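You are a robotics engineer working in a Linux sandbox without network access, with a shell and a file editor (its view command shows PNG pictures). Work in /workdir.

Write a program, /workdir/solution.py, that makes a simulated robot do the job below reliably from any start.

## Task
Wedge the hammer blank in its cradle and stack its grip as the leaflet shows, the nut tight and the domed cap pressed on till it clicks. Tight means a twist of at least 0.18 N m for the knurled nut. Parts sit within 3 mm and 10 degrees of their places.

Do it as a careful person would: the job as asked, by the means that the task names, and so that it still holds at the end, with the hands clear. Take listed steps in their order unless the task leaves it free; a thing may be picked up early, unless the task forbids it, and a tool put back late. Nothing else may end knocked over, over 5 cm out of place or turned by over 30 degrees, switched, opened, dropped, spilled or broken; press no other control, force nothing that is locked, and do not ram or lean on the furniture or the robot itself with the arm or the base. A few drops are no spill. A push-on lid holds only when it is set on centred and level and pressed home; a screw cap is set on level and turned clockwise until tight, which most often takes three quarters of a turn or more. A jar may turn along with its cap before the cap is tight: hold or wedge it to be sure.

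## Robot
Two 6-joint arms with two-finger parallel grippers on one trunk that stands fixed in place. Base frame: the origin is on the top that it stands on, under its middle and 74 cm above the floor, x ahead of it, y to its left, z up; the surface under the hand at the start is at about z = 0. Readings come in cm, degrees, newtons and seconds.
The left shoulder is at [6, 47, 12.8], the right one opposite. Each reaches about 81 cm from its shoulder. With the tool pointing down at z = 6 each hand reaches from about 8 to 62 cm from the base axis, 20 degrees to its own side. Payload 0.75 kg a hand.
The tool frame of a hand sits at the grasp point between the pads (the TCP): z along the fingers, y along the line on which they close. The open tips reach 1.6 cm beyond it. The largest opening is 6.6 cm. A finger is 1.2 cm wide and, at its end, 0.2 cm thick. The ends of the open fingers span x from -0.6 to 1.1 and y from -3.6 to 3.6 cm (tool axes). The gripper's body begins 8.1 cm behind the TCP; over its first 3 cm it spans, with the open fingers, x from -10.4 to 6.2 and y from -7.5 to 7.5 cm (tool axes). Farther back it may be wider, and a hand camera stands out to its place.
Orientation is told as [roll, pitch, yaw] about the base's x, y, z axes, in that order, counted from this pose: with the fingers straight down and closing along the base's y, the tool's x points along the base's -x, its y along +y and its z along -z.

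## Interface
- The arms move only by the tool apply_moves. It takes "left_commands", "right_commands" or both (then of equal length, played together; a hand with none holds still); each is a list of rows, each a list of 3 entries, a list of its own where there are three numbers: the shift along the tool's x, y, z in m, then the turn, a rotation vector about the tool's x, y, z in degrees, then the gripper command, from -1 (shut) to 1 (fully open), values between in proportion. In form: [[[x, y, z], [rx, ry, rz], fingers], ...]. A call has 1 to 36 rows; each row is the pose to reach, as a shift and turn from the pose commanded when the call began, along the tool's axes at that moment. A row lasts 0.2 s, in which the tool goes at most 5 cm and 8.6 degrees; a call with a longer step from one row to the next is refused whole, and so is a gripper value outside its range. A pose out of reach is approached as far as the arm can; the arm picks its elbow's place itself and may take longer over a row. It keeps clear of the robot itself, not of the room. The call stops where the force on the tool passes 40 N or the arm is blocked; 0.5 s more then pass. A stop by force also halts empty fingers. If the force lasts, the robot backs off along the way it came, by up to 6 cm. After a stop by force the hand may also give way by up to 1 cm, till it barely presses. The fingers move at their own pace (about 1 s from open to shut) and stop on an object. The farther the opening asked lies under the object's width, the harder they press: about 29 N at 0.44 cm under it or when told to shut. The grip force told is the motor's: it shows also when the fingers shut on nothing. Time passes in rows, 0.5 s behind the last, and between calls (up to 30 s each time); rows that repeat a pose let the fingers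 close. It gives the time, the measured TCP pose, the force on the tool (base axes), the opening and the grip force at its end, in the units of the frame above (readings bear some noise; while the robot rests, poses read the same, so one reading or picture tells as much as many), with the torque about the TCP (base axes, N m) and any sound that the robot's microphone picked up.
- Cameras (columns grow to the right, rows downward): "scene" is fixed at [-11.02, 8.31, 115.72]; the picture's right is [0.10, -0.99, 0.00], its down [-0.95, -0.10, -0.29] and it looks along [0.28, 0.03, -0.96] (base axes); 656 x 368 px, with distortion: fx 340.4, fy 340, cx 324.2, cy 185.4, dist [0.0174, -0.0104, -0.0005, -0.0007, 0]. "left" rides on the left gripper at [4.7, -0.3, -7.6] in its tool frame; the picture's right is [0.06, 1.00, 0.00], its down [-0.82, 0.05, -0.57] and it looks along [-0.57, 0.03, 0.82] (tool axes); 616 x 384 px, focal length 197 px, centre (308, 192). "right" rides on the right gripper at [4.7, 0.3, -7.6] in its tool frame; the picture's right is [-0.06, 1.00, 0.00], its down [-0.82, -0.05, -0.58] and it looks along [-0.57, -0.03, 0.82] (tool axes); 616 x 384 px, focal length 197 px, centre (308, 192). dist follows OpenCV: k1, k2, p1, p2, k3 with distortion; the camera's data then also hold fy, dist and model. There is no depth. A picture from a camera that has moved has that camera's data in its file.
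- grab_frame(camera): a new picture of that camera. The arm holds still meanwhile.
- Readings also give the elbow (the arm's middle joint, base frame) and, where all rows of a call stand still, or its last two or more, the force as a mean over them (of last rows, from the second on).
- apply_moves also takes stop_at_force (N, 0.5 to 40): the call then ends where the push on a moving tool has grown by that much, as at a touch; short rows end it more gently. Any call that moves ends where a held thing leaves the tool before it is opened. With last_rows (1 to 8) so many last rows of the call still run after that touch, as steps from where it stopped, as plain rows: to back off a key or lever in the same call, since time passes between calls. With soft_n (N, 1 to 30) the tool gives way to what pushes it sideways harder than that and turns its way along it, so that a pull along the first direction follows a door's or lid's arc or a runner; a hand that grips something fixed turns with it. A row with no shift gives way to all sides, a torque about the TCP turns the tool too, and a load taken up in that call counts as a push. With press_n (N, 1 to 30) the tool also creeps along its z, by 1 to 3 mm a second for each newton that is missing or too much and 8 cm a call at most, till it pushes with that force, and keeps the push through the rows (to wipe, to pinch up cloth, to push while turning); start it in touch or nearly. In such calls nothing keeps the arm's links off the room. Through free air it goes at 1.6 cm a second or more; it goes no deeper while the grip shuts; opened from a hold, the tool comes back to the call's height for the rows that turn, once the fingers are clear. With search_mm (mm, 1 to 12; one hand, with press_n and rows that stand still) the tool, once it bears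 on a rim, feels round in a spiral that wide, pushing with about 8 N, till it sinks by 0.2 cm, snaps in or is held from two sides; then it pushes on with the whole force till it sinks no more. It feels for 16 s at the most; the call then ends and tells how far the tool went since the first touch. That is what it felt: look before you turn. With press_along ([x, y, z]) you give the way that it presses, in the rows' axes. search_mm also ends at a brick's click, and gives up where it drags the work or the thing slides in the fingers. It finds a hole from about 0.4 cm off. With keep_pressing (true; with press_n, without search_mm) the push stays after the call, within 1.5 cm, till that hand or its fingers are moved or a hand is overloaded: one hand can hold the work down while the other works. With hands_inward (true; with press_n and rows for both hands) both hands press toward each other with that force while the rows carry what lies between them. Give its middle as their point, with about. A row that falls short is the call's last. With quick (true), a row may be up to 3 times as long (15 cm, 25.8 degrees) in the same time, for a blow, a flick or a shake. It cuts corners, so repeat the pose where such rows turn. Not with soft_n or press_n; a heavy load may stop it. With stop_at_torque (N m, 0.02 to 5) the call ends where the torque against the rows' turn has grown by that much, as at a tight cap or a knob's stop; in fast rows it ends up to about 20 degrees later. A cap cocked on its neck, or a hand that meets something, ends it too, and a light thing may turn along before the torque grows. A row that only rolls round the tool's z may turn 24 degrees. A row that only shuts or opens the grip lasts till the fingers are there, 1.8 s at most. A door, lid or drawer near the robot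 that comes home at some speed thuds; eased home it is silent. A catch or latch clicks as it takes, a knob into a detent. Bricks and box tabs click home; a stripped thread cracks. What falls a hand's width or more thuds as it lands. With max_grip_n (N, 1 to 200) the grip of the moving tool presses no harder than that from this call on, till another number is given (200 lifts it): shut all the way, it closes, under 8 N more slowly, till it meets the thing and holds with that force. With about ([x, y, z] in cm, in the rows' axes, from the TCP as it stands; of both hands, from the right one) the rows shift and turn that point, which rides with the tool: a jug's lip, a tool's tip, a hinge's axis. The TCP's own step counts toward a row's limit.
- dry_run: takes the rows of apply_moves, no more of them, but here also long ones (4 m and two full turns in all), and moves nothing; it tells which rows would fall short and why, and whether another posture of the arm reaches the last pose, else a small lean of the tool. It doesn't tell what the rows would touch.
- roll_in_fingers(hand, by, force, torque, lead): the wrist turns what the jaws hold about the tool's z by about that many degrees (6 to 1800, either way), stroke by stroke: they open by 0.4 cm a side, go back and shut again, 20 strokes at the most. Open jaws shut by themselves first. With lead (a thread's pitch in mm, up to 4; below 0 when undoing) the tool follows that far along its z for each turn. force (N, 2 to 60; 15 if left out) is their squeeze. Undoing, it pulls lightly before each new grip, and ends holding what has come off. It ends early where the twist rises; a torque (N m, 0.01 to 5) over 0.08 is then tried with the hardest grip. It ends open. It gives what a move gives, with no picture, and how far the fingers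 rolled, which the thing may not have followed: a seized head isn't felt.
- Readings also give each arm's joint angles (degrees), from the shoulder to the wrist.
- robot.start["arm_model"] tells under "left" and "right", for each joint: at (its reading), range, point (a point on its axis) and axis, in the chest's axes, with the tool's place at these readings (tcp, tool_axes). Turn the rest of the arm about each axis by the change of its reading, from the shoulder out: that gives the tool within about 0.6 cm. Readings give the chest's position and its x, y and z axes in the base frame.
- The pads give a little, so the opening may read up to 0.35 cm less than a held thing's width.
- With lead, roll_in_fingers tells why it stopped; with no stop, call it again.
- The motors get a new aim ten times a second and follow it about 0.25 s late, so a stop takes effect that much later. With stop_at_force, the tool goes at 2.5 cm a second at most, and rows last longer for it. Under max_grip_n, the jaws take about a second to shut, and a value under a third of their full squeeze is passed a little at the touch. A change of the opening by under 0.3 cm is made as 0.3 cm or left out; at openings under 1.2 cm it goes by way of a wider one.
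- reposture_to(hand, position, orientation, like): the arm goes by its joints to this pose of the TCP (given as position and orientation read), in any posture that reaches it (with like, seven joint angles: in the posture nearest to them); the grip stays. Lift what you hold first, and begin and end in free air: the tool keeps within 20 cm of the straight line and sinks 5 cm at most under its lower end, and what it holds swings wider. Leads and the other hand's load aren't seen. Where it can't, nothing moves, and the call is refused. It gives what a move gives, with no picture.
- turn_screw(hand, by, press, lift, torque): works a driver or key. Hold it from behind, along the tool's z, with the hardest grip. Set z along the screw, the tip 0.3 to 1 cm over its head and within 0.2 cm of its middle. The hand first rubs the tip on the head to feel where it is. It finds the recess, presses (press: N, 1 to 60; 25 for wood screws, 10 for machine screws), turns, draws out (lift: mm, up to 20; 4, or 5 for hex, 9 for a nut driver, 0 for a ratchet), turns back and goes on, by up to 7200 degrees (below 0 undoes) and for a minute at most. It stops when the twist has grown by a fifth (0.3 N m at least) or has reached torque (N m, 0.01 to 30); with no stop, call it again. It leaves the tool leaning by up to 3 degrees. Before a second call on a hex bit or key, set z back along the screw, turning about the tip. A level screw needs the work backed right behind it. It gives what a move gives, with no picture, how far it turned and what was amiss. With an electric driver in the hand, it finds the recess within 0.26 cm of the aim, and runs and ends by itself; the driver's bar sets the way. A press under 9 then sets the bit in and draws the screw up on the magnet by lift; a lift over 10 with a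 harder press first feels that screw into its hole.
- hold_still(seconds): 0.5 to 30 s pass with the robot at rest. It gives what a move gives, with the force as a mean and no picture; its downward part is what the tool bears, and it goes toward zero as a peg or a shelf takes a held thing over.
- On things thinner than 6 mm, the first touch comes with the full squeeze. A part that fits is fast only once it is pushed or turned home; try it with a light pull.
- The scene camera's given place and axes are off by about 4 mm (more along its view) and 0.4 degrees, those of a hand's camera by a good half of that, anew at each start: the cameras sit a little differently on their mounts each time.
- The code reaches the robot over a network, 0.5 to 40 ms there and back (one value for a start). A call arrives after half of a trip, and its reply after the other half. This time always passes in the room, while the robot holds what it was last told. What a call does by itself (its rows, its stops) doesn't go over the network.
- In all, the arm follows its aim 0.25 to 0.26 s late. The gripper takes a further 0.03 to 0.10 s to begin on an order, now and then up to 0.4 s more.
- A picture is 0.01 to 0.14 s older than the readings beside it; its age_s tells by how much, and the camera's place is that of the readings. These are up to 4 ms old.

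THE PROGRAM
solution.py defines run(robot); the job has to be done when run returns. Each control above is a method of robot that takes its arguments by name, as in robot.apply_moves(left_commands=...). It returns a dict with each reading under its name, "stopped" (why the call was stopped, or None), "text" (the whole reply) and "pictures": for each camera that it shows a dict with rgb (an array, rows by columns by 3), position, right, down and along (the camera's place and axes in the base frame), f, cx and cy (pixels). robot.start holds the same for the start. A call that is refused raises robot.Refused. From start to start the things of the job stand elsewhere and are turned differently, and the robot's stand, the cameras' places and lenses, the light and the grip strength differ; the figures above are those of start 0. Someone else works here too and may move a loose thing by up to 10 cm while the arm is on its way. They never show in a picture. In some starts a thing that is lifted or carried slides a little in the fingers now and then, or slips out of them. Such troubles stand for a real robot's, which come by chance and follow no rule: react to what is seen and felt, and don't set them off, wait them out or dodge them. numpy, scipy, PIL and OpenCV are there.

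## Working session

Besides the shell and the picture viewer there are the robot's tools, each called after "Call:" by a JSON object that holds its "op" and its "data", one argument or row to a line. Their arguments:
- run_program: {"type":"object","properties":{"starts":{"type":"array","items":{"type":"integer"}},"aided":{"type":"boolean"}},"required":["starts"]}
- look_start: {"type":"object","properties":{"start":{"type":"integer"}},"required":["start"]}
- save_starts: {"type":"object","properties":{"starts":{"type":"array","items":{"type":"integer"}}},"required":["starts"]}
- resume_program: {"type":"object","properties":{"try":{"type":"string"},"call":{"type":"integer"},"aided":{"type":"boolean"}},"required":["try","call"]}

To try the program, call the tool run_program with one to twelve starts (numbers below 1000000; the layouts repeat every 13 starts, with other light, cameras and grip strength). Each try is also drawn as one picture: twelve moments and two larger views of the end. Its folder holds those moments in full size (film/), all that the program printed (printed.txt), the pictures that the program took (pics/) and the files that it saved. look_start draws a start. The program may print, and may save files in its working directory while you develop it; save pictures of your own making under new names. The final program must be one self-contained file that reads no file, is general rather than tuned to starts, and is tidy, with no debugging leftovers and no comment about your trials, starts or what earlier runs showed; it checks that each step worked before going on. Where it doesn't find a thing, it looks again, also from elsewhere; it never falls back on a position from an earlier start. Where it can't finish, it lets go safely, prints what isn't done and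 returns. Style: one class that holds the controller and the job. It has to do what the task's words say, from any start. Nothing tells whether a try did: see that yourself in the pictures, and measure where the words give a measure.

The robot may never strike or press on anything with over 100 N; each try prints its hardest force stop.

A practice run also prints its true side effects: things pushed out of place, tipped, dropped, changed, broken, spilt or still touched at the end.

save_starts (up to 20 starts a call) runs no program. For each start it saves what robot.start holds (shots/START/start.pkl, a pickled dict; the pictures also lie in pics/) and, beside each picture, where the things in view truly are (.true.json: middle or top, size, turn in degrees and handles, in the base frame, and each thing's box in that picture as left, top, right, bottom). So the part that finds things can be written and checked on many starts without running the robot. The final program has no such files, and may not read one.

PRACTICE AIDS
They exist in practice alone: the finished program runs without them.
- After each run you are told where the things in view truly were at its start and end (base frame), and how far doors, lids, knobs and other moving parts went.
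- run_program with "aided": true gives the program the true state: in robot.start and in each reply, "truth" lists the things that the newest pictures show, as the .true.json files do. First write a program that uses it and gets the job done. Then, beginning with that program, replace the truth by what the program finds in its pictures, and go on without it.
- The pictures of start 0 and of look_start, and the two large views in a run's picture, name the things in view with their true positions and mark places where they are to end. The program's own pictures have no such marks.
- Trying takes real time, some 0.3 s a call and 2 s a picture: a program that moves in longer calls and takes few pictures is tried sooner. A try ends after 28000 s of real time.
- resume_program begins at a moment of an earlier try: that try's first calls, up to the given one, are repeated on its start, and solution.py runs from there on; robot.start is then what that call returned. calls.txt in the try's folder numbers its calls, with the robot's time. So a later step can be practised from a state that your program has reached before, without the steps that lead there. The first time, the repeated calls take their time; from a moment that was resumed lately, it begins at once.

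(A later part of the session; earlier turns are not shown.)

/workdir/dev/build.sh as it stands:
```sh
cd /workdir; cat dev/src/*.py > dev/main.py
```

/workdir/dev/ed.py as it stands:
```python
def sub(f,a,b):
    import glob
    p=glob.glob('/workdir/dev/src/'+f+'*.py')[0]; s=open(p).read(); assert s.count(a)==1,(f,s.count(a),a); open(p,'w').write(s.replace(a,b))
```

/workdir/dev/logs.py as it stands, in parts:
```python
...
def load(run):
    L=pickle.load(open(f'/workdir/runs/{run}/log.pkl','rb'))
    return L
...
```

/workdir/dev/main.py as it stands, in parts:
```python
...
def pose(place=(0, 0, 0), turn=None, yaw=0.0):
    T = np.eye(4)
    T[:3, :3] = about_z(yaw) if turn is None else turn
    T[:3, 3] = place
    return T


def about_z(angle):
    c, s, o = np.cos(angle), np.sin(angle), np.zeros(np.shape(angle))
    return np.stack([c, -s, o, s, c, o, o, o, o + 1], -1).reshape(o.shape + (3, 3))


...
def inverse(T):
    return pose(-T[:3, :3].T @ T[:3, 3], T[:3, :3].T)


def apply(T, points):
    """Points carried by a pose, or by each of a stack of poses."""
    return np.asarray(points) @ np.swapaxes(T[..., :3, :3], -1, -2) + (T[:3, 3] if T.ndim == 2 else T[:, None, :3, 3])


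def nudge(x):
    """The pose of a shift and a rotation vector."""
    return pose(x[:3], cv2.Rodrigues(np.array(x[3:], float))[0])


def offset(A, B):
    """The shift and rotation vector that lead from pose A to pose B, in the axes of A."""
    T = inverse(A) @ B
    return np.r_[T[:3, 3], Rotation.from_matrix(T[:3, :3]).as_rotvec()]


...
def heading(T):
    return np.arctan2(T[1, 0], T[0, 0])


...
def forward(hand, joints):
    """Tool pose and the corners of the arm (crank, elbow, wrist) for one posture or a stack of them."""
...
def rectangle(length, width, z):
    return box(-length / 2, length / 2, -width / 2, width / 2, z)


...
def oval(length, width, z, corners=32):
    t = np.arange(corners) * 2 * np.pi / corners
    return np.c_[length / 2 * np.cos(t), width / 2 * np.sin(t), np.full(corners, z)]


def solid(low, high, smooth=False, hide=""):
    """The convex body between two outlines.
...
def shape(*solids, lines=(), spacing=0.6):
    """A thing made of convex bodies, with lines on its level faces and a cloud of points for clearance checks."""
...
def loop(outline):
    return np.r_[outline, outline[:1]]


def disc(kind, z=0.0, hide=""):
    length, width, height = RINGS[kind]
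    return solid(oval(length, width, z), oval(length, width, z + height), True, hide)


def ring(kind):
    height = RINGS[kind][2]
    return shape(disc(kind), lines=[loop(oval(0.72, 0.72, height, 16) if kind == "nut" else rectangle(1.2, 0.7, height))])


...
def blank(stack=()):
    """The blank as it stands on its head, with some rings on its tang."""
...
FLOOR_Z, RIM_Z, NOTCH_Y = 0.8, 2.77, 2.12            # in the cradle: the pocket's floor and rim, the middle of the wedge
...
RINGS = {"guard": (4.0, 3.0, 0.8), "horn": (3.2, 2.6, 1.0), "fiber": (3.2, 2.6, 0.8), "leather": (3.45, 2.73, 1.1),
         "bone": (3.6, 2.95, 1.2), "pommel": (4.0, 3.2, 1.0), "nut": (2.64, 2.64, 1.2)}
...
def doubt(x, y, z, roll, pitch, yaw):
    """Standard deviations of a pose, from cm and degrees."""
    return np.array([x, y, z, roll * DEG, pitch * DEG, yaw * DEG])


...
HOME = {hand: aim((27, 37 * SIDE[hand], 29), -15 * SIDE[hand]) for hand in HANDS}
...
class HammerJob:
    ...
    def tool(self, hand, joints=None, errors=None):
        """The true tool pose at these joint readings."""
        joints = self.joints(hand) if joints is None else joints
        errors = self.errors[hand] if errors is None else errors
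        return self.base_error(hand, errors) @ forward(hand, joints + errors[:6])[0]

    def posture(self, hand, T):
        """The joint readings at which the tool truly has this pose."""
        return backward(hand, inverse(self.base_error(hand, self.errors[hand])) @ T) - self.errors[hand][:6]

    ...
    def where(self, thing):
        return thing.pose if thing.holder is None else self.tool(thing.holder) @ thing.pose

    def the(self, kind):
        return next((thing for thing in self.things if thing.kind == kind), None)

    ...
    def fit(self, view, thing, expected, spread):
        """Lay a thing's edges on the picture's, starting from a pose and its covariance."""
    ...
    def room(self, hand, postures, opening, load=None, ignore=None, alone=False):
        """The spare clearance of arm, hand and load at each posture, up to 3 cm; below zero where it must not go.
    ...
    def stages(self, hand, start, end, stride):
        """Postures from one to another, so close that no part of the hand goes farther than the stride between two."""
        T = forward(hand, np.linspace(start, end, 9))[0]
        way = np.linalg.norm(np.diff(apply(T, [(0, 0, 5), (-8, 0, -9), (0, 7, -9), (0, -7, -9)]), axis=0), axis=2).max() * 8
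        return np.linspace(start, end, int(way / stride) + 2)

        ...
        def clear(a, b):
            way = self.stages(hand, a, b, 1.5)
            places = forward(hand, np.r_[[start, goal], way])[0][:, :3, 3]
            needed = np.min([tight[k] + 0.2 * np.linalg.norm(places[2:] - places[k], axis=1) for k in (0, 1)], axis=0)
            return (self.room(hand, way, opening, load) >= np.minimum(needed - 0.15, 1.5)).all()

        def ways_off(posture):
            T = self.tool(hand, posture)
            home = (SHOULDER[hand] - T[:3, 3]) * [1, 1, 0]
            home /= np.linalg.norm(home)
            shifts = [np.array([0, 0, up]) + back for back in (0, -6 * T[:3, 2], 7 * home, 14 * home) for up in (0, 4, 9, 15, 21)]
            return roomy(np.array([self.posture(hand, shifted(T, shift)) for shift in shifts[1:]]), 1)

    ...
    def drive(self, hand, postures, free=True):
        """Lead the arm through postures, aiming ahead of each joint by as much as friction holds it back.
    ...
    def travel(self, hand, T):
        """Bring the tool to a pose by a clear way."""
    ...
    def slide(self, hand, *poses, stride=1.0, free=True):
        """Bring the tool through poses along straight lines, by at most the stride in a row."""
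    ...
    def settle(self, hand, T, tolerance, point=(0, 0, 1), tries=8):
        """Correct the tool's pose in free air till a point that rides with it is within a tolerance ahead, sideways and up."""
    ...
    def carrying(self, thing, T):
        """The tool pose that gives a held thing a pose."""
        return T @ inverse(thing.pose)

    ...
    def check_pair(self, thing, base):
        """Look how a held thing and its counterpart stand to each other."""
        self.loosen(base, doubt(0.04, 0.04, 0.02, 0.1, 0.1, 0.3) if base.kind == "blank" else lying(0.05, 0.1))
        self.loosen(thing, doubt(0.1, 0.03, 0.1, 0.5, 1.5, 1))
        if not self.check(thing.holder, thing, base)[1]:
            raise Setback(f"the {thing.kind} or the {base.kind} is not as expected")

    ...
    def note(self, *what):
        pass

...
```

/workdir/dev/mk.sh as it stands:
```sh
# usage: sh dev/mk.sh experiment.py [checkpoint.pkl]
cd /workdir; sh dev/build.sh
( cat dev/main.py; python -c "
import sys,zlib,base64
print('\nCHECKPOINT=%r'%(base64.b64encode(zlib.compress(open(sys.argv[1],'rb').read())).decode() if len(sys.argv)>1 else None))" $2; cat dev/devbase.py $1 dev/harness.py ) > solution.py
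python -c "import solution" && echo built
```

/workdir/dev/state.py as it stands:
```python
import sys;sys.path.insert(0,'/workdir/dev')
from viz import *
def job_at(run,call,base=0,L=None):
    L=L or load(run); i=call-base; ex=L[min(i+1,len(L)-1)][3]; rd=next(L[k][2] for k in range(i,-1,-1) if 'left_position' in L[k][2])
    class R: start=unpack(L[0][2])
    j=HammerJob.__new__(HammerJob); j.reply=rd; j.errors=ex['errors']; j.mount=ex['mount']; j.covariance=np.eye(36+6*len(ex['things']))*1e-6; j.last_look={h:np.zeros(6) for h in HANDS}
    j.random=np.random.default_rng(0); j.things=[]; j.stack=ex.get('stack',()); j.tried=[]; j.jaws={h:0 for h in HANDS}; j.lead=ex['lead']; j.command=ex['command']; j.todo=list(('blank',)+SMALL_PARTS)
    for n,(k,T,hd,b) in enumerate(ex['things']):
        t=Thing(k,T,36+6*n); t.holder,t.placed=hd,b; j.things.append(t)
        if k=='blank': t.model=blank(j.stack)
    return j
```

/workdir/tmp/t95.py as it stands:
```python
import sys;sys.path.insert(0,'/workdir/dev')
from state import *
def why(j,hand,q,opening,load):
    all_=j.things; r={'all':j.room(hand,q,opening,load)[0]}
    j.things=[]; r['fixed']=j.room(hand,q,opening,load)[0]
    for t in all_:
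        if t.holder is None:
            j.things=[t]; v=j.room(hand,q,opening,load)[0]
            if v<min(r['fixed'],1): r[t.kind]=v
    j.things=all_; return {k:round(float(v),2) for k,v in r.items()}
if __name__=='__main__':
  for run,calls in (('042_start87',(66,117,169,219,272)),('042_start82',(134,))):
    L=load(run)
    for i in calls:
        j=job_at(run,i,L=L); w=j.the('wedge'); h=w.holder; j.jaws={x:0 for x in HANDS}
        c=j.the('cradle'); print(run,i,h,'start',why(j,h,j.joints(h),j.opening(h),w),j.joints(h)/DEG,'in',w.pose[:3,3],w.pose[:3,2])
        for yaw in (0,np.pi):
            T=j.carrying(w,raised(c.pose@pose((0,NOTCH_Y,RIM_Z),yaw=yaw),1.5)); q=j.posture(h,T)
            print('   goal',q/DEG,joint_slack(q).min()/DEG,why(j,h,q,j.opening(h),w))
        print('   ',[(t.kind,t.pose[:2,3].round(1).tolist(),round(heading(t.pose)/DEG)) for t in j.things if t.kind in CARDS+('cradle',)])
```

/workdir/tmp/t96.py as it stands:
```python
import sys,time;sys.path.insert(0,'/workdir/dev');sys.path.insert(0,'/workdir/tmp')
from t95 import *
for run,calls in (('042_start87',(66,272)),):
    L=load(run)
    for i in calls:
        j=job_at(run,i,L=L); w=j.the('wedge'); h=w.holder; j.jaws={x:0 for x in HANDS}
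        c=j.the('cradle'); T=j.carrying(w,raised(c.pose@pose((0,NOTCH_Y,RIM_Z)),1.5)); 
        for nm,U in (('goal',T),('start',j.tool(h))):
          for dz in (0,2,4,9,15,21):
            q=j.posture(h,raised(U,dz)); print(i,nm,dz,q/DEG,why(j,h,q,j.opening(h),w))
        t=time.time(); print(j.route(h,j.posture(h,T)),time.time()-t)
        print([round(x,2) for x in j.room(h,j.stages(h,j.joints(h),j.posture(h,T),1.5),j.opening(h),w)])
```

```bash
cd /workdir && cat > tmp/t97.py <<'EOF'
import sys,glob;sys.path.insert(0,'/workdir/dev')
from state import *
for run in sorted(glob.glob('runs/%s_*'%sys.argv[1])):
    run=run[5:]; L=load(run)
    end=[t for n,kw,o,ex in L[::-1] for t in o.get('truth') or [] if 'blank' in t['name']][0]; c0=np.array([round(end['centre'][0]),round(end['centre'][1]),0.])
    for i,(n,kw,o,ex) in enumerate(L[:160]):
        if n!='grab_frame' or not any(t[0]=='blank' and t[2] for t in L[i+1][3].get('things',[])): continue
        j=job_at(run,i,L=L); b=j.the('blank'); c=j.the('cradle'); W=inverse(c.pose)@j.where(b)
        if np.linalg.norm(W[:2,3])>3: continue
        t=[t for t in o['truth'] if 'blank' in t['name']][0]
        K=apply(W,b.model.corners); mid=(K.min(0)+K.max(0))/2; mid2=apply(W,b.model.middle)
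        tr=(np.array(t['centre'])-c0)@about_z(-np.pi/2)
        print(run[-2:],i,b.holder,'est foot',W[:3,3],'lean',W[:2,2]*57,'mid',mid2,'true',tr,'err',mid2-tr,t['size'],t['yaw'],'in',(b.pose[:3,2]*57)[:2])
EOF
python tmp/t97.py 042
```

```text
78 42 left est foot [0.08 0.02 4.85] lean [ 2.62 -7.25] mid [ 0.51 -1.18 14.19] true [ 0.5 -1.3 14.3] err [ 0.01  0.12 -0.11] [8.5, 2.6, 18.8] -90.0 in [-0.01 -0.1 ]
78 48 left est foot [0.23 0.02 1.73] lean [ 2.02 -1.35] mid [ 0.57 -0.21 11.15] true [ 0.4 -0.3 11.2] err [ 0.17  0.09 -0.05] [8.5, 2.6, 18.8] -90.0 in [-0.12 -0.05]
79 45 left est foot [ 0.11 -0.11  4.91] lean [ 2.66 -7.24] mid [ 0.55 -1.3  14.25] true [ 0.5 -1.3 14.3] err [ 0.05 -0.   -0.05] [8.5, 2.6, 18.8] -90.0 in [-0.24  0.16]
79 50 left est foot [ 0.49 -0.27  2.83] lean [ 0.96 -1.15] mid [ 0.65 -0.46 12.25] true [ 0.6 -0.5 12.3] err [ 0.05  0.04 -0.05] [8.5, 2.6, 18.8] -90.0 in [-0.23  0.34]
79 52 left est foot [-0.39  0.21  4.84] lean [ 3.4  -7.87] mid [ 0.17 -1.09 14.15] true [ 0.2 -1.  14.2] err [-0.03 -0.09 -0.05] [8.5, 2.6, 18.8] -90.0 in [-0.03  0.3 ]
79 56 left est foot [-0.04  0.03  1.53] lean [ 2.77 -1.12] mid [ 0.42 -0.16 10.94] true [ 0.4 -0.1 11. ] err [ 0.02 -0.06 -0.06] [8.5, 2.6, 18.8] -90.0 in [-0.45  0.21]
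80 44 left est foot [ 0.08 -0.08  4.73] lean [ 2.88 -7.62] mid [ 0.56 -1.34 14.06] true [ 0.6 -1.3 14.1] err [-0.04 -0.04 -0.04] [8.5, 2.6, 18.8] -90.0 in [0.13 0.15]
80 48 left est foot [ 0.13 -0.11  2.63] lean [ 1.03 -1.19] mid [ 0.3  -0.31 12.05] true [ 0.4 -0.3 12. ] err [-0.1  -0.01  0.05] [8.5, 2.6, 18.8] -90.0 in [0.41 0.09]
80 50 left est foot [-0.42  0.09  4.54] lean [ 4.52 -7.86] mid [ 0.33 -1.21 13.85] true [ 0.3 -1.2 13.9] err [ 0.03 -0.01 -0.05] [8.5, 2.6, 18.8] -89.0 in [-0.57  0.12]
80 56 left est foot [ 0.77 -0.02  2.83] lean [ 0.57 -1.61] mid [ 0.87 -0.29 12.25] true [ 0.9 -0.3 12.3] err [-0.03  0.01 -0.05] [8.5, 2.6, 18.8] -90.0 in [-0.65  0.29]
80 58 left est foot [-0.02  0.41  4.81] lean [ 2.6  -8.07] mid [ 0.41 -0.93 14.13] true [ 0.5 -0.9 14.2] err [-0.09 -0.03 -0.07] [8.5, 2.6, 18.8] -90.0 in [-0.52  0.24]
80 62 left est foot [ 0.   -0.04  1.63] lean [ 3.23 -1.31] mid [ 0.54 -0.26 11.03] true [ 0.5 -0.2 11.1] err [ 0.04 -0.06 -0.07] [8.5, 2.6, 18.8] -90.0 in [-1.44 -0.09]
81 42 left est foot [-0.35 -0.    4.19] lean [ 3.91 -7.15] mid [ 0.3  -1.18 13.52] true [ 0.3 -1.2 13.7] err [-0.    0.02 -0.18] [8.5, 2.6, 18.8] -89.0 in [-0.29  0.38]
81 47 left est foot [-0.02 -0.07  1.97] lean [ 2.52 -1.53] mid [ 0.39 -0.33 11.38] true [ 0.4 -0.3 11.5] err [-0.01 -0.03 -0.12] [8.5, 2.6, 18.8] -90.0 in [-0.7   0.34]
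82 41 left est foot [-0.16 -0.18  4.34] lean [ 3.49 -7.07] mid [ 0.42 -1.34 13.68] true [ 0.4 -1.3 13.7] err [ 0.02 -0.04 -0.02] [8.5, 2.6, 18.8] -90.0 in [0.12 0.08]
82 46 left est foot [ 0.08 -0.04  2.28] lean [ 2.2  -1.45] mid [ 0.44 -0.28 11.7 ] true [ 0.4 -0.3 11.8] err [ 0.04  0.02 -0.1 ] [8.5, 2.6, 18.8] -90.0 in [-0.42  0.07]
82 48 left est foot [-0.52  0.26  4.73] lean [ 3.52 -7.89] mid [ 0.06 -1.04 14.04] true [ 0.1 -1.  14.1] err [-0.04 -0.04 -0.06] [8.5, 2.6, 18.8] -90.0 in [-0.27  0.06]
82 54 left est foot [ 0.15 -0.21  2.7 ] lean [ 1.73 -1.  ] mid [ 0.43 -0.37 12.11] true [ 0.4 -0.4 12.2] err [ 0.03  0.03 -0.09] [8.5, 2.6, 18.8] -90.0 in [-0.61  0.37]
82 56 left est foot [-0.39  0.12  4.68] lean [ 3.49 -7.85] mid [ 0.19 -1.18 14.  ] true [ 0.1 -1.2 14.1] err [ 0.09  0.02 -0.1 ] [8.5, 2.6, 18.8] -90.0 in [-0.69  0.24]
82 59 left est foot [ 0.18 -0.02  2.18] lean [ 2.21 -1.54] mid [ 0.54 -0.27 11.6 ] true [ 0.5 -0.2 11.6] err [ 0.04 -0.07 -0.  ] [8.5, 2.6, 18.8] -90.0 in [-1.25  0.14]
83 43 left est foot [-0.13 -0.19  4.82] lean [ 3.03 -7.06] mid [ 0.38 -1.35 14.16] true [ 0.4 -1.3 14.3] err [-0.02 -0.05 -0.14] [8.5, 2.6, 18.8] -90.0 in [0.33 0.14]
83 48 left est foot [ 0.02 -0.08  2.1 ] lean [ 1.91 -1.3 ] mid [ 0.33 -0.29 11.52] true [ 0.3 -0.3 11.6] err [ 0.03  0.01 -0.08] [8.5, 2.6, 18.8] -90.0 in [0.26 0.22]
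84 42 left est foot [-0.06 -0.17  4.76] lean [ 3.08 -7.57] mid [ 0.45 -1.42 14.08] true [ 0.5 -1.5 14.1] err [-0.05  0.08 -0.02] [8.5, 2.6, 18.8] -90.0 in [0.07 0.09]
84 48 left est foot [ 0.54 -0.07  2.86] lean [ 1.1  -1.58] mid [ 0.72 -0.33 12.28] true [ 0.8 -0.4 12.3] err [-0.08  0.07 -0.02] [8.5, 2.6, 18.8] -90.0 in [-0.05  0.2 ]
84 50 left est foot [-0.27  0.39  5.21] lean [ 3.21 -7.93] mid [ 0.26 -0.92 14.53] true [ 0.3 -1.  14.6] err [-0.04  0.08 -0.07] [8.5, 2.6, 18.8] -89.0 in [-0.11  0.23]
84 56 left est foot [ 0.08 -0.1   2.73] lean [ 1.97 -1.23] mid [ 0.41 -0.3  12.15] true [ 0.5 -0.3 12.2] err [-0.09 -0.   -0.05] [8.5, 2.6, 18.8] -90.0 in [-0.97  0.44]
84 58 left est foot [-0.14  0.41  4.72] lean [ 3.37 -8.23] mid [ 0.42 -0.95 14.02] true [ 0.4 -1.  14.1] err [ 0.02  0.05 -0.08] [8.5, 2.6, 18.8] -90.0 in [-1.27  0.36]
84 63 left est foot [ 0.45 -0.19  2.78] lean [ 1.14 -1.49] mid [ 0.64 -0.43 12.2 ] true [ 0.7 -0.5 12.3] err [-0.06  0.07 -0.1 ] [8.5, 2.6, 18.8] -90.0 in [-1.38  0.38]
84 65 left est foot [-0.36  0.15  5.26] lean [ 3.05 -7.88] mid [ 0.14 -1.15 14.58] true [ 0.2 -1.2 14.7] err [-0.06  0.05 -0.12] [8.5, 2.6, 18.8] -89.0 in [-1.34  0.35]
84 71 left est foot [ 0.54 -0.3   2.79] lean [ 1.08 -1.49] mid [ 0.72 -0.54 12.21] true [ 0.8 -0.6 12.3] err [-0.08  0.06 -0.09] [8.5, 2.6, 18.8] -90.0 in [-1.39  0.38]
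84 73 left est foot [0.02 0.34 4.81] lean [ 2.84 -8.07] mid [ 0.49 -1.   14.13] true [ 0.5 -1.  14.2] err [-0.01  0.   -0.07] [8.5, 2.6, 18.8] -90.0 in [-1.18  0.31]
84 79 left est foot [ 0.09 -0.15  2.64] lean [ 1.06 -1.26] mid [ 0.27 -0.36 12.06] true [ 0.4 -0.4 12.2] err [-0.13  0.04 -0.14] [8.5, 2.6, 18.8] -90.0 in [-0.79  0.37]
84 83 left est foot [-0.36  0.26  8.03] lean [ 3.05 -8.03] mid [ 0.14 -1.07 17.35] true [ 0.3 -1.1 17.5] err [-0.16  0.03 -0.15] [8.5, 2.6, 18.8] -90.0 in [-0.74  0.38]
84 134 left est foot [ 0.01 -0.26  4.57] lean [ 3.02 -7.77] mid [ 0.51 -1.54 13.89] true [ 0.5 -1.6 14. ] err [ 0.01  0.06 -0.11] [8.5, 2.6, 18.8] -90.0 in [-0.12  0.13]
84 138 left est foot [-0.14 -0.03  1.09] lean [ 3.18 -1.21] mid [ 0.39 -0.23 10.5 ] true [ 0.5 -0.2 10.6] err [-0.11 -0.03 -0.1 ] [8.5, 2.6, 18.8] -90.0 in [-0.69  0.02]
85 42 left est foot [-0.26  0.07  4.75] lean [ 3.35 -7.67] mid [ 0.3  -1.2  14.07] true [ 0.3 -1.2 14. ] err [-0.    0.    0.07] [8.5, 2.6, 18.8] -90.0 in [0.48 0.13]
85 48 left est foot [-0.02 -0.01  1.62] lean [ 2.65 -1.52] mid [ 0.41 -0.26 11.03] true [ 0.4 -0.2 11. ] err [ 0.01 -0.06  0.03] [8.5, 2.6, 18.8] -90.0 in [ 0.33 -0.03]
86 43 left est foot [-0.2  -0.45  4.35] lean [ 3.53 -7.18] mid [ 0.38 -1.64 13.68] true [ 0.3 -1.7 13.8] err [ 0.08  0.06 -0.12] [8.5, 2.6, 18.8] -90.0 in [-0.26  0.1 ]
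86 49 left est foot [ 0.02 -0.    1.26] lean [ 2.96 -1.4 ] mid [ 0.51 -0.23 10.67] true [ 0.4 -0.3 10.8] err [ 0.11  0.07 -0.13] [8.5, 2.6, 18.8] -90.0 in [-0.41  0.04]
87 41 left est foot [ 0.18 -0.2   4.55] lean [ 2.81 -6.99] mid [ 0.64 -1.35 13.89] true [ 0.7 -1.4 13.8] err [-0.06  0.05  0.09] [8.5, 2.6, 18.8] -90.0 in [0.18 0.07]
87 45 left est foot [ 0.04 -0.08  2.76] lean [ 2.36 -1.27] mid [ 0.43 -0.29 12.18] true [ 0.5 -0.4 12.2] err [-0.07  0.11 -0.02] [8.5, 2.6, 18.8] -90.0 in [-0.72  0.38]
87 47 left est foot [-0.49  0.19  4.29] lean [ 3.94 -8.09] mid [ 0.16 -1.15 13.59] true [ 0.2 -1.2 13.6] err [-0.04  0.05 -0.01] [8.5, 2.6, 18.8] -90.0 in [-0.67  0.16]
87 51 left est foot [0.2  0.08 1.87] lean [ 2.38 -1.5 ] mid [ 0.59 -0.17 11.28] true [ 0.5 -0.2 11.4] err [ 0.09  0.03 -0.12] [8.5, 2.6, 18.8] -90.0 in [-1.28 -0.  ]
```

```bash
cd /workdir && for s in 78 79 80 81 82 83 84 85 86 87; do echo -n "$s: "; grep -e " stroke " -e " twist " runs/042_start$s/notes.txt | tail -9 | python -c "
import sys,re
o=[]
for l in sys.stdin:
    w=l.split(); m=re.search(r'\[\(\[.*?, .*?, (.*?)\], (.*?),',l)
    o.append(('S%s/%s'%(w[3],w[4][0]) if w[2]=='stroke' else 'T%s/%s@%s'%(w[3],w[4],w[5].split('.')[0]))+('(%s,%s)'%(m[1],m[2][:-2]) if m else ''))
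print(' '.join(o))"; grep "confirm nut" runs/042_start$s/notes.txt | cut -c1-120; done
```

```text
78: S0.16/T(18.3,-83) S0.05/T(18.2,-32) S0.00/T(18.1,20) S0.00/T(18.0,71) S0.00/T(18.0,121) S0.00/F(17.9,173) T0.23/0@19(17.9,125) T0.23/1@-10(17.8,86) T0.23/2@-9(17.8,76)
519 987s confirm nut True [-0.11 -0.01 -0.14] [([18.0, 8.1, 17.8], 74.0, [2.7, 2.7, 1.2])]
79: S0.06/T(18.3,-108) S0.15/T(18.2,-58) S0.01/T(18.1,-5) S0.00/T(18.0,46) S0.00/T(18.0,96) S0.00/F(17.9,147) T0.23/0@19(17.9,110) T0.23/1@-3(17.9,75) T0.23/2@0(17.8,67)
606 1136s confirm nut True [ 0.04  0.04 -0.25] [([18.0, -2.0, 17.8], 66.0, [2.7, 2.7, 1.2])]
80: S0.11/T(18.3,-122) S0.04/T(18.2,-70) S0.00/T(18.1,-19) S0.00/T(18.0,31) S0.00/T(18.0,86) S0.00/F(17.9,137) T0.23/0@19(17.9,83) T0.23/1@-2(17.8,47) T0.23/2@5(17.8,39)
626 1075s confirm nut True [-0.03  0.08 -0.29] [([18.0, 3.0, 17.8], 33.0, [2.7, 2.7, 1.2])]
81: S0.00/T(18.1,-5) S0.00/T(18.0,46) S0.00/F(17.9,96) T0.23/0@19(17.9,-140) T0.23/0@19(17.9,-157) T0.23/0@19(17.8,-178) T0.23/0@19(17.8,179) T0.21/1@9(17.8,180) T0.21/2@-14(17.8,175)
567 1003s confirm nut True [-0.04 -0.12 -0.32] [([18.1, -1.9, 17.8], 174.0, [2.7, 2.7, 1.2])]
82: S0.08/T(18.3,-24) S0.00/T(18.2,27) S0.00/T(18.1,78) S0.00/T(18.0,129) S0.00/T(18.0,179) S0.00/F(17.9,-127) T0.23/0@19(17.9,-160) T0.23/1@-4(17.8,162) T0.23/2@-1(17.8,157)
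700 1390s confirm nut True [ 0.02  0.02 -0.32] [([18.0, 3.0, 17.8], 153.0, [2.7, 2.7, 1.2])]
83: S0.29/T(18.3,-145) S0.17/T(18.3,-93) S0.05/T(18.2,-40) S0.06/T(18.1,11) S0.00/T(18.0,62) S0.00/F(17.9,113) T0.23/0@19(17.9,-115) T0.23/1@7(17.9,-140) T0.23/2@-14(17.8,-157)
445 787s confirm nut True [ 0.09 -0.09 -0.21] [([18.0, -2.0, 17.8], -163.0, [2.7, 2.7, 1.2])]
84: S0.15/T(18.3,-46) S0.05/T(18.2,4) S0.00/T(18.1,57) S0.00/T(18.0,110) S0.00/T(18.0,161) S0.00/F(17.9,-149) T0.23/0@19(17.9,132) T0.23/1@-8(17.8,104) T0.23/2@-3(17.8,102)
840 1550s confirm nut True [-0.05 -0.05 -0.23] [([18.0, -2.0, 17.8], 98.0, [2.7, 2.7, 1.2])]
85: S0.37/T(18.4,-163) S0.27/T(18.4,-113) S0.13/T(18.3,-62) S0.02/T(18.2,-9) S0.00/T(18.1,42) S0.00/T(18.0,92) S0.00/F(17.9,145) T0.23/1@18(17.9,-95) T0.23/2@-4(17.8,-134)
539 940s confirm nut True [-0.01 -0.01 -0.19] [([18.0, -2.0, 17.8], -142.0, [2.7, 2.7, 1.2])]
86: S0.09/T(18.3,25) S0.00/T(18.2,76) S0.00/T(18.1,127) S0.00/T(18.0,-179) S0.00/T(18.0,-127) S0.00/F(17.9,-76) T0.23/0@19(17.9,-132) T0.23/1@10(17.8,-159) T0.23/2@-15(17.8,-180)
656 1180s confirm nut True [ 0.14 -0.   -0.28] [([13.0, 3.0, 17.8], 176.0, [2.7, 2.7, 1.2])]
87: S0.01/T(18.0,52) S0.00/F(17.9,104) T0.23/0@19(17.9,-132) T0.23/0@19(17.9,-159) T0.23/0@19(17.9,-159) T0.23/0@19(17.9,-159) T0.21/0@19(17.8,-165) T0.21/1@-5(17.8,-165) T0.20/2@-3(17.8,-167)
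843 1785s confirm nut True [-0.05 -0.04 -0.14] [([18.0, 8.0, 17.8], -167.0, [2.7, 2.7, 1.2])]
```

```bash
cd /workdir && cp -r dev/src tmp/src_042 && cat > tmp/e51.py <<'EOF'
import sys; sys.path.insert(0,'/workdir/dev')
from ed import sub
sub('a_', """    height = RINGS[kind][2]
    return shape(disc(kind), lines=[loop(oval(0.72, 0.72, height, 16) if kind == "nut" else rectangle(1.2, 0.7, height))])
""", """    return shape(disc(kind), lines=[loop(rectangle(1.2, 0.7, RINGS[kind][2]))])
""")
sub('a_', '"nut": (2.64, 2.64, 1.2)}', '"nut": (2.55, 2.55, 1.2)}')
sub('a_', """    **{kind: ring(kind) for kind in RINGS},
""", """    **{kind: ring(kind) for kind in RINGS},
    "nut": shape(solid(oval(2.55, 2.55, 0.05), oval(2.55, 2.55, 1.15), True), lines=[loop(oval(0.76, 0.76, 1.2, 16))]),
""")
sub('c_', """            far = max(filter(None, fits), key=lambda fit: fit.match, default=None)
""", """            far = max(filter(None, fits), key=lambda fit: (fit.match - 0.3) * fit.count, default=None)
""")
sub('e_', '''        """Postures to pass on a clear way to the goal, or None. Only near its ends may the way be tight."""''',
 '''        """Postures to pass on a clear way to the goal, or None. Only near its ends may the way be tight, if that can be helped."""''')
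sub('e_', '''        def clear(a, b):
            way = self.stages(hand, a, b, 1.5)
            places = forward(hand, np.r_[[start, goal], way])[0][:, :3, 3]
            needed = np.min([tight[k] + 0.2 * np.linalg.norm(places[2:] - places[k], axis=1) for k in (0, 1)], axis=0)
            return (self.room(hand, way, opening, load) >= np.minimum(needed - 0.15, 1.5)).all()
''', '''        @cache
        def leeway(a, b):
            way = self.stages(hand, nodes[a], nodes[b], 1.5)
            places = forward(hand, np.r_[[start, goal], way])[0][:, :3, 3]
            enough = np.min([tight[k] - 0.15 + 0.2 * np.linalg.norm(places[2:] - places[k], axis=1) for k in (0, 1)], axis=0)
            spare = self.room(hand, way, opening, load)
            return spare[spare < enough].min(initial=3)
''')
sub('e_', '''for shift in shifts[1:]]), 1)

        if clear(start, goal):
            return [goal]
        nodes = [start, goal] + ways_off(start) + ways_off(goal) + [self.posture(hand, HOME[hand])]
''', '''for shift in shifts[1:]]), 0.6)

        nodes = [start, goal]
        if leeway(0, 1) >= 1.5:
            return [goal]
        nodes += ways_off(start) + ways_off(goal) + [self.posture(hand, HOME[hand])]
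''')
sub('e_', '''        passable = cache(lambda i, k: clear(nodes[i], nodes[k]))
        for _ in range(6):
            way = shortest_way(np.array(nodes) * [50, 45, 35, 15, 20, 8], passable)
''', '''        for wanted in (1.5, 1.5, 1.5, 1.1, 0.8, 0.8, 0.5):
            way = shortest_way(np.array(nodes) * [50, 45, 35, 15, 20, 8], leeway, wanted)
''')
sub('c_', '''def shortest_way(nodes, passable):
    """Indices of the shortest chain from node 0 to node 1; only the links of promising chains are tested."""''',
'''def shortest_way(nodes, leeway, wanted):
    """Indices of the shortest chain from node 0 to node 1 with enough leeway; only the links of promising chains are tested."""''')
sub('c_', "if not passable(*link)), None)", "if leeway(*link) < wanted), None)")
sub('f_', '''                if thing.kind not in ("blank", "wedge") and np.isfinite(strain):
''', '''                if thing.kind == "wedge":
                    strain += 2 * ((berth @ grasp.pose)[:3, 2] @ self.the("cradle").pose[:3, 1] > 0.4)    # the tang between the fingers
                elif thing.kind != "blank" and np.isfinite(strain):
''')
sub('h_', '''        """Lower a held thing so far past the mouth of its counterpart, rubbing it round lightly where it bears on the rim."""
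        hand = thing.holder

        def tool_at(*place):
            return self.carrying(thing, base.pose @ mouth @ pose(place))

        def reached():
            return offset(base.pose @ mouth, self.where(thing))[:3]

        for _ in range(8):
            self.slide(hand, tool_at(0, 0, 0.4))
''', '''        """Lower a held thing so far past the mouth of its counterpart, rubbing it round lightly where it bears on the rim.

        Later tries aim a little nearer to the camera or farther off, which is what a picture tells least.
        """
        hand = thing.holder
        sight = ((self.tool(hand) @ self.mount[hand])[:3, 2] @ (base.pose @ mouth)[:3, :3]) * (1, 1, 0)

        def tool_at(*place):
            return self.carrying(thing, base.pose @ mouth @ pose(place + aside * sight))

        def reached():
            return offset(base.pose @ mouth, self.where(thing))[:3] - aside * sight

        def sinks():
            if reached()[2] < -0.2:
                self.slide(hand, tool_at(0, 0, -depth), stride=0.3, free=False)
                self.note("deep", reached())
            return reached()[2] < 0.35 - depth

        for aside in (0, 0, 0.3, -0.3, 0, 0.5, -0.5, 0):
            self.slide(hand, tool_at(0, 0, 0.4))
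''')
sub('h_', '''            x, y, z = reached()
            self.note("down", reached())
            if z > -0.33:
                shares = np.linspace(0, 1, 22)
                angles = np.arctan2(-y, -x) + 4 * np.pi * shares
                circle = np.c_[np.cos(angles), np.sin(angles)] * rub * np.minimum(1, 4 * np.minimum(shares + 0.1, 1 - shares))[:, None]
                self.drive(hand, [self.posture(hand, tool_at(a - 0.7 * x, b, -0.5 - 0.15 * share))
                                  for (a, b), share in zip(circle, shares)], False)
                self.note("rubbed", reached())
            if reached()[2] < -0.2:
                self.slide(hand, tool_at(0, 0, -depth), stride=0.3, free=False)
                self.note("deep", reached())
                if reached()[2] < 0.35 - depth:
                    return
''', '''            self.note("down", reached())
            if reached()[2] < -0.33 and sinks():
                return
            (x, y, z), shares = reached(), np.linspace(0, 1, 22)
            angles = np.arctan2(-y, -x) + 4 * np.pi * shares
            circle = np.c_[np.cos(angles), np.sin(angles)] * rub * np.minimum(1, 4 * np.minimum(shares + 0.1, 1 - shares))[:, None]
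            self.drive(hand, [self.posture(hand, tool_at(a - 0.7 * x, b, min(z - 0.3, -0.5) - 0.15 * share))
                              for (a, b), share in zip(circle, shares)], False)
            self.note("rubbed", reached())
            if sinks():
                return
''')
EOF
python tmp/e51.py && sh dev/build.sh && python tmp/t96.py | grep -v -e goal -e start | cut -c1-400; cat tmp/t12.py; cat dev/offline.py
```

```text
[array([ 1.41,  0.45,  1.54, -1.  ,  1.46,  1.9 ]), array([ 1.51,  0.6 ,  0.98, -1.15,  1.56,  1.61]), array([ 1.63,  0.84,  1.04, -1.  ,  1.48,  1.81])] 15.901543617248535
[np.float64(1.73), np.float64(1.23), np.float64(0.52), np.float64(-0.5), np.float64(-1.16), np.float64(-1.93), np.float64(-1.92), np.float64(-1.75), np.float64(-1.09), np.float64(-0.9), np.float64(-0.92), np.float64(-0.57), np.float64(0.37), np.float64(0.63)]
[array([-1.7 ,  0.16,  1.69,  1.12,  1.54, -1.83]), array([-1.7 ,  0.32,  1.87,  1.17,  1.37, -2.12]), array([-1.7 ,  0.4 ,  1.9 ,  1.19,  1.32, -2.23])] 30.578856468200684
[np.float64(1.37), np.float64(1.39), np.float64(1.23), np.float64(0.52), np.float64(0.22), np.float64(-0.18), np.float64(-0.18), np.float64(-0.15), np.float64(0.32), np.float64(0.84), np.float64(0.68), np.float64(0.48), np.float64(-0.05), np.float64(-0.51), np.float64(-0.88), np.float64(-1.12), np.float64(-1.22), np.float64(-1.14), np.float64(-0.89), np.float64(-0.47), np.float64(-0.06), np.float6
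import sys;sys.path.insert(0,'dev')
from offline import *
for s in map(int,sys.argv[1:]):
    j=stub(layout(s)); t0=time.time(); out=[]
    for h in HANDS: setpose(j,h,HOME[h])
    for k in ('blank',)+SMALL_PARTS:
        th=next((t for t in j.things if t.kind==k and not t.placed),None)
        if th is None: out.append(k+'?'); continue
        txt=k[:3]
        for _ in range(3):
            try: tr=j.plan_trip(th)
            except Setback as e: txt+=' FAIL(%d fits,%d takes)'%(len(j.ways_to_fit(th)),len(j.ways_to_take(th,same_poses(th.kind,th.pose),grasps(th.kind,True)))); th.pose=j.berths(th)[0][0]; break
            txt+=' %s%d/%.1f'%(tr.hand[0].upper(),tilt(tr.grasp),tr.strain); th.pose=tr.end; th.rested=True
            if k=='wedge' and (tr.goal=='berth'): txt+=' w%.1f '%tr.grasp.width+str((j.posture(tr.hand,tr.end@tr.grasp.pose)/DEG).round())
            if (tr.goal=='berth'): break
        if k not in('blank','wedge'): th.pose=j.seat(k)
        th.placed=True; out.append(txt)
        if k in RINGS: j.stack+=(k,); j.the('blank').model=blank(j.stack); j.forget(th)
    print(s,'%.0fs'%(time.time()-t0),' | '.join(out),flush=True)
import sys;sys.path.insert(0,'/workdir/dev')
from viz import *
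import pickle,json,glob,time
PX={0:((70,86),(281,87),(303,106),(401,130),(234,176)),1:((132,81),(342,78),(380,116),(480,109),(283,183)),2:((82,103),(293,95),(340,114),(439,128),(267,181)),3:((112,71),(328,73),(383,130),(473,90),(287,176)),4:((78,93),(288,89),(333,91),(428,65),(268,170)),5:((120,62),(330,97),(354,107),(448,139),(288,178)),6:((112,100),(320,122),(348,88),(445,110),(291,177)),7:((122,68),(333,85),(393,97),(487,63),(291,173)),8:((105,101),(315,106),(347,129),(447,126),(264,201)),9:((70,64),(283,66),(303,69),(404,64),(236,177)),10:((103,124),(313,122),(332,118),(432,123),(288,175)),11:((72,83),(284,62),(302,76),(403,65),(256,177)),12:((124,71),(336,73),(363,100),(460,120),(283,172))}
def truth_pose(t):
    k=NAME[t['name']]; c=np.array(t['centre'],float); y=t['yaw']*DEG
    if k in CARDS: return pose((c[0],c[1],0),yaw=y+np.pi/2)@pose((-9.65,0,0))
    return pose((c[0],c[1],0),yaw=y)
def layout(s,cls=HammerJob):
    class R: start=pickle.load(open(f'/workdir/shots/{s}/start.pkl','rb'))
    j=cls(R); P=[55-np.array(p[::-1])/5 for p in PX[s%13]]
    for k,a,b in (('leaflet',P[0],P[1]),('chart',P[2],P[3])):
        d=a-b; j.add_thing(k,pose((*(a+b)/2,0),yaw=np.arctan2(d[1],d[0])-np.pi/2),lying(.1,1))
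    j.add_thing('cradle',pose((P[4][0]-1.2,P[4][1],0),yaw=-np.pi/2),lying(.1,1))
    T={}
    for f in glob.glob(f'/workdir/shots/{s}/pics/*.true.json'):
        for t in json.load(open(f))['things']: T[(t['name'],tuple(t['centre']))]=t
    for t in T.values():
        if NAME.get(t['name']) not in (None,)+CARDS: j.add_thing(NAME[t['name']],truth_pose(t),lying(.1,1))
    return j
def setpose(j,h,T):
    j.reply=dict(j.reply); j.reply[h+'_position']=T[:3,3]; j.reply[h+'_orientation']=Rotation.from_matrix(T[:3,:3]@about_y(np.pi).T).as_euler('xyz',degrees=True)
def tilt(g): z=g.pose[:3,2]; x=g.pose[:3,0]; return round(np.degrees(np.arctan2(-x[2],-z[2])))
def stub(j):
    class R:
        Refused=RuntimeError
        def dry_run(s,**k): return {'text':'ok'}
    j.robot=R()
    def sj(h,o): j.jaws[h]=o; j.reply=dict(j.reply); j.reply[h+'_grip_width']=o
    j.set_jaws=sj; j.make_way=lambda h: setpose(j,HANDS[h=='left'],HOME[HANDS[h=='left']])
    return j
```

```bash
cd /workdir && cat > dev/e25.py <<'EOF'
class Dev(DevBase):
    def fit_blank(self, blank, berth):
        hand, cradle = blank.holder, self.the("cradle")
        turn = pose(yaw=heading(inverse(cradle.pose) @ berth))
        end = np.sign(turn[0, 0])
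        corner = np.array([4.25 * end, -1.3, 0])
        def tool_at(x, y, z, roll, pitch):
            lean = nudge(doubt(x * end, y, RIM_Z + z, roll, pitch * end, 0))
            return self.carrying(blank, cradle.pose @ pose(corner) @ lean @ pose(-corner) @ turn)
        P={'A':((-.25,.25,8,5),[(-0.25, 0.25, -0.5, 8, 5),(0.2, -0.2, -0.52, 8, 5),(0.22, -0.25, -0.75, 4, 4),(0.25, -0.22, -1.3, 1, 2.5)]),
           'B':((-.35,.2,7,6.5),[(-0.35, 0.2, -0.65, 7, 6.5),(0.2, -0.2, -0.7, 7, 6.5),(0.25, -0.2, -0.95, 3, 5),(0.25, -0.15, -1.4, 0.5, 2.5)]),
           'C':((-.4,.05,3,7),[(-0.4, 0.05, -0.75, 3, 7),(0.2, -0.1, -0.85, 2, 7),(0.3, -0.1, -1.1, 1, 5),(0.25, -0.05, -1.5, 0, 2.5)])}
        a=P['A'][0]; self.travel(hand, tool_at(*a[:2],1.3,*a[2:]))
        for name in 'ABC'*4:
            a,seq=P[name]
            self.slide(hand, tool_at(0, 0, 0.3, 1, 1), tool_at(*a[:2],1.3,*a[2:]), stride=0.5)
            self.check_pair(blank, cradle)
            self.settle(hand, tool_at(*a[:2],.3,*a[2:]), 0.15, apply(blank.pose @ inverse(turn), corner), tries=4)
            self.slide(hand, *[tool_at(*p) for p in seq], stride=0.25, free=False)
            self.check_pair(blank, cradle)
            self.note("blank in",name, offset(cradle.pose @ turn, self.where(blank)) * [1, 1, 1, 57, 57, 57],blank.pose[:2,2]*57)
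        self.todo=[]
        raise KeyboardInterrupt
    def main(s):
        try: s.run()
        except KeyboardInterrupt: pass
EOF
sh dev/mk.sh dev/e25.py
```

```text
built
```

Call:
{"op": "run_program", "data": {
  "starts": [84,80,79,82],
  "aided": true
}}

```text
start 84: the program ran to its end; ended at 264 s after 127 calls; force stops 0; side effects: hammer blank is still touched; picture: runs/043_start84/film.png
truly, at the start (base frame, cm): forged hammer blank middle [25.6, 14.0, 9.4], turned -68.0 degrees; oak wedge middle [16.4, -20.3, 2.3], turned -130.0 degrees; brass guard middle [2.7, -33.5, 0.4], turned -121.0 degrees; horn spacer middle [7.7, 4.5, 0.5], turned -52.0 degrees; fiber spacer middle [6.5, -20.8, 0.4], turned -124.0 degrees; leather washer middle [20.3, 33.2, 0.6], turned -92.0 degrees; leather washer middle [14.4, -14.1, 0.6], turned -35.0 degrees; bone ring middle [1.1, 19.2, 0.6], turned -65.0 degrees; leather washer middle [8.8, -30.6, 0.6], turned -81.0 degrees; leather washer middle [16.1, 17.6, 0.6], turned -130.0 degrees; fiber spacer middle [7.6, 33.8, 0.4], turned -94.0 degrees; horn spacer middle [20.5, -26.1, 0.5], turned -79.0 degrees; steel pommel middle [15.9, 26.1, 0.5], turned -115.0 degrees; knurled nut middle [6.5, -8.6, 0.6], turned -86.0 degrees; domed cap middle [29.3, -21.2, 0.8], turned -109.0 degrees; mug middle [49.0, -49.5, 4.8], turned -99.0 degrees
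truly, at the end (base frame, cm): forged hammer blank middle [18.0, -2.6, 10.5], turned -90.0 degrees; oak wedge middle [16.4, -20.3, 2.3], turned -130.0 degrees; brass guard middle [2.7, -33.5, 0.4], turned -121.0 degrees; horn spacer middle [7.7, 4.5, 0.5], turned -52.0 degrees; fiber spacer middle [6.5, -20.8, 0.4], turned -124.0 degrees; leather washer middle [14.4, -14.1, 0.6], turned -35.0 degrees; bone ring middle [1.1, 19.2, 0.6], turned -65.0 degrees; leather washer middle [8.8, -30.6, 0.6], turned -81.0 degrees; leather washer middle [16.1, 17.6, 0.6], turned -130.0 degrees; fiber spacer middle [7.6, 33.8, 0.4], turned -94.0 degrees; horn spacer middle [20.5, -26.1, 0.5], turned -79.0 degrees; steel pommel middle [15.9, 26.1, 0.5], turned -115.0 degrees; knurled nut middle [6.5, -8.6, 0.6], turned -86.0 degrees; domed cap middle [29.3, -21.2, 0.8], turned -109.0 degrees; leaflet middle [42.5, 11.1, 13.3], turned -96.0 degrees; grip chart middle [44.4, -25.3, 13.3], turned -102.0 degrees
calls 127 real 298 cpu 28

start 80: the program ran to its end; ended at 256 s after 124 calls; force stops 0; side effects: hammer blank is still touched; picture: runs/043_start80/film.png
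truly, at the start (base frame, cm): forged hammer blank middle [25.9, 16.5, 9.4], turned -80.0 degrees; oak wedge middle [33.9, -8.0, 2.3], turned -89.0 degrees; brass guard middle [8.8, -33.3, 0.4], turned -145.0 degrees; horn spacer middle [0.2, 10.4, 0.5], turned -102.0 degrees; fiber spacer middle [20.0, -19.2, 0.4], turned -107.0 degrees; leather washer middle [26.2, 30.7, 0.6], turned -67.0 degrees; leather washer middle [2.6, -17.8, 0.6], turned -37.0 degrees; bone ring middle [10.1, 30.4, 0.6], turned -87.0 degrees; leather washer middle [8.8, -20.0, 0.6], turned -69.0 degrees; leather washer middle [17.4, 19.6, 0.6], turned -81.0 degrees; fiber spacer middle [20.1, 28.8, 0.4], turned -70.0 degrees; horn spacer middle [21.3, -25.5, 0.5], turned -44.0 degrees; steel pommel middle [2.0, 28.8, 0.5], turned -100.0 degrees; knurled nut middle [11.6, -9.1, 0.6], turned -59.0 degrees; domed cap middle [14.9, -14.4, 0.8], turned -84.0 degrees; mug middle [49.0, -44.5, 4.8], turned -99.0 degrees
truly, at the end (base frame, cm): forged hammer blank middle [17.9, 2.5, 10.7], turned -90.0 degrees; oak wedge middle [33.9, -8.0, 2.3], turned -89.0 degrees; brass guard middle [8.8, -33.3, 0.4], turned -145.0 degrees; horn spacer middle [0.2, 10.4, 0.5], turned -102.0 degrees; fiber spacer middle [20.0, -19.2, 0.4], turned -107.0 degrees; leather washer middle [26.2, 30.7, 0.6], turned -67.0 degrees; leather washer middle [2.6, -17.8, 0.6], turned -37.0 degrees; bone ring middle [10.1, 30.4, 0.6], turned -87.0 degrees; leather washer middle [8.8, -20.0, 0.6], turned -69.0 degrees; leather washer middle [17.4, 19.6, 0.6], turned -81.0 degrees; horn spacer middle [21.3, -25.5, 0.5], turned -44.0 degrees; steel pommel middle [2.0, 28.8, 0.5], turned -100.0 degrees; knurled nut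 middle [11.6, -9.1, 0.6], turned -59.0 degrees; domed cap middle [14.9, -14.4, 0.8], turned -84.0 degrees; grip chart middle [40.6, -23.3, 13.3], turned -100.0 degrees; leaflet middle [45.2, 18.5, 13.3], turned -88.0 degrees
calls 124 real 289 cpu 27

start 79: the program ran to its end; ended at 262 s after 127 calls; force stops 0; side effects: hammer blank is still touched; picture: runs/043_start79/film.png
truly, at the start (base frame, cm): forged hammer blank middle [34.4, 19.9, 9.4], turned -107.0 degrees; oak wedge middle [19.0, -22.1, 2.3], turned -70.0 degrees; brass guard middle [2.0, -26.2, 0.4], turned -84.0 degrees; horn spacer middle [12.4, 10.2, 0.5], turned -86.0 degrees; fiber spacer middle [27.5, -25.6, 0.4], turned -128.0 degrees; leather washer middle [28.9, 24.5, 0.6], turned -84.0 degrees; leather washer middle [7.4, -21.9, 0.6], turned -70.0 degrees; bone ring middle [1.0, 26.6, 0.6], turned -62.0 degrees; leather washer middle [24.5, -35.7, 0.6], turned -76.0 degrees; leather washer middle [4.8, 10.4, 0.6], turned -107.0 degrees; fiber spacer middle [16.4, 32.6, 0.4], turned -93.0 degrees; horn spacer middle [7.0, -27.9, 0.5], turned -77.0 degrees; steel pommel middle [22.5, 28.7, 0.5], turned -65.0 degrees; knurled nut middle [13.2, -21.8, 0.6], turned -116.0 degrees; domed cap middle [29.3, -21.0, 0.8], turned -110.0 degrees; mug middle [49.0, -49.5, 4.8], turned -99.0 degrees
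truly, at the end (base frame, cm): forged hammer blank middle [17.9, -2.7, 10.6], turned -90.0 degrees; oak wedge middle [19.0, -22.1, 2.3], turned -70.0 degrees; brass guard middle [2.0, -26.2, 0.4], turned -84.0 degrees; horn spacer middle [12.4, 10.2, 0.5], turned -86.0 degrees; fiber spacer middle [27.5, -25.6, 0.4], turned -128.0 degrees; leather washer middle [28.9, 24.5, 0.6], turned -84.0 degrees; leather washer middle [7.4, -21.9, 0.6], turned -70.0 degrees; bone ring middle [1.0, 26.6, 0.6], turned -62.0 degrees; leather washer middle [24.5, -35.7, 0.6], turned -76.0 degrees; leather washer middle [4.8, 10.4, 0.6], turned -107.0 degrees; fiber spacer middle [16.4, 32.6, 0.4], turned -93.0 degrees; horn spacer middle [7.0, -27.9, 0.5], turned -77.0 degrees; steel pommel middle [22.5, 28.7, 0.5], turned -65.0 degrees; knurled nut middle [13.2, -21.8, 0.6], turned -116.0 degrees; domed cap middle [29.3, -21.0, 0.8], turned -110.0 degrees; grip chart middle [43.3, -29.2, 13.3], turned -81.0 degrees
calls 127 real 303 cpu 26

start 82: the program ran to its end; ended at 251 s after 119 calls; force stops 0; side effects: hammer blank is still touched; picture: runs/043_start82/film.png
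truly, at the start (base frame, cm): forged hammer blank middle [27.2, 24.1, 9.4], turned -89.0 degrees; oak wedge middle [28.5, -13.6, 2.3], turned -110.0 degrees; brass guard middle [7.3, -32.8, 0.4], turned -115.0 degrees; horn spacer middle [11.7, 9.7, 0.5], turned -113.0 degrees; fiber spacer middle [20.7, -22.4, 0.4], turned -110.0 degrees; leather washer middle [26.8, 40.1, 0.6], turned -124.0 degrees; leather washer middle [5.9, -19.9, 0.6], turned -70.0 degrees; bone ring middle [7.1, 29.0, 0.6], turned -79.0 degrees; leather washer middle [13.8, -33.1, 0.6], turned -60.0 degrees; leather washer middle [5.2, 8.9, 0.6], turned -134.0 degrees; fiber spacer middle [11.8, 29.6, 0.4], turned -92.0 degrees; horn spacer middle [17.8, -15.5, 0.5], turned -94.0 degrees; steel pommel middle [17.6, 28.2, 0.5], turned -94.0 degrees; knurled nut middle [3.1, -14.6, 0.6], turned -92.0 degrees; domed cap middle [19.9, -27.2, 0.8], turned -65.0 degrees; mug middle [49.0, -44.5, 4.8], turned -99.0 degrees
truly, at the end (base frame, cm): forged hammer blank middle [18.0, 2.4, 10.6], turned -90.0 degrees; oak wedge middle [28.5, -13.6, 2.3], turned -110.0 degrees; brass guard middle [7.3, -32.8, 0.4], turned -115.0 degrees; horn spacer middle [11.7, 9.7, 0.5], turned -113.0 degrees; fiber spacer middle [20.7, -22.4, 0.4], turned -110.0 degrees; leather washer middle [5.9, -19.9, 0.6], turned -70.0 degrees; bone ring middle [7.1, 29.0, 0.6], turned -79.0 degrees; leather washer middle [13.8, -33.1, 0.6], turned -60.0 degrees; leather washer middle [5.2, 8.9, 0.6], turned -134.0 degrees; fiber spacer middle [11.8, 29.6, 0.4], turned -92.0 degrees; horn spacer middle [17.8, -15.5, 0.5], turned -94.0 degrees; steel pommel middle [17.6, 28.2, 0.5], turned -94.0 degrees; knurled nut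 middle [3.1, -14.6, 0.6], turned -92.0 degrees; domed cap middle [19.9, -27.2, 0.8], turned -65.0 degrees; leaflet middle [45.1, 19.3, 13.3], turned -90.0 degrees; mug middle [49.0, -44.5, 4.8], turned -99.0 degrees
calls 119 real 289 cpu 27
```

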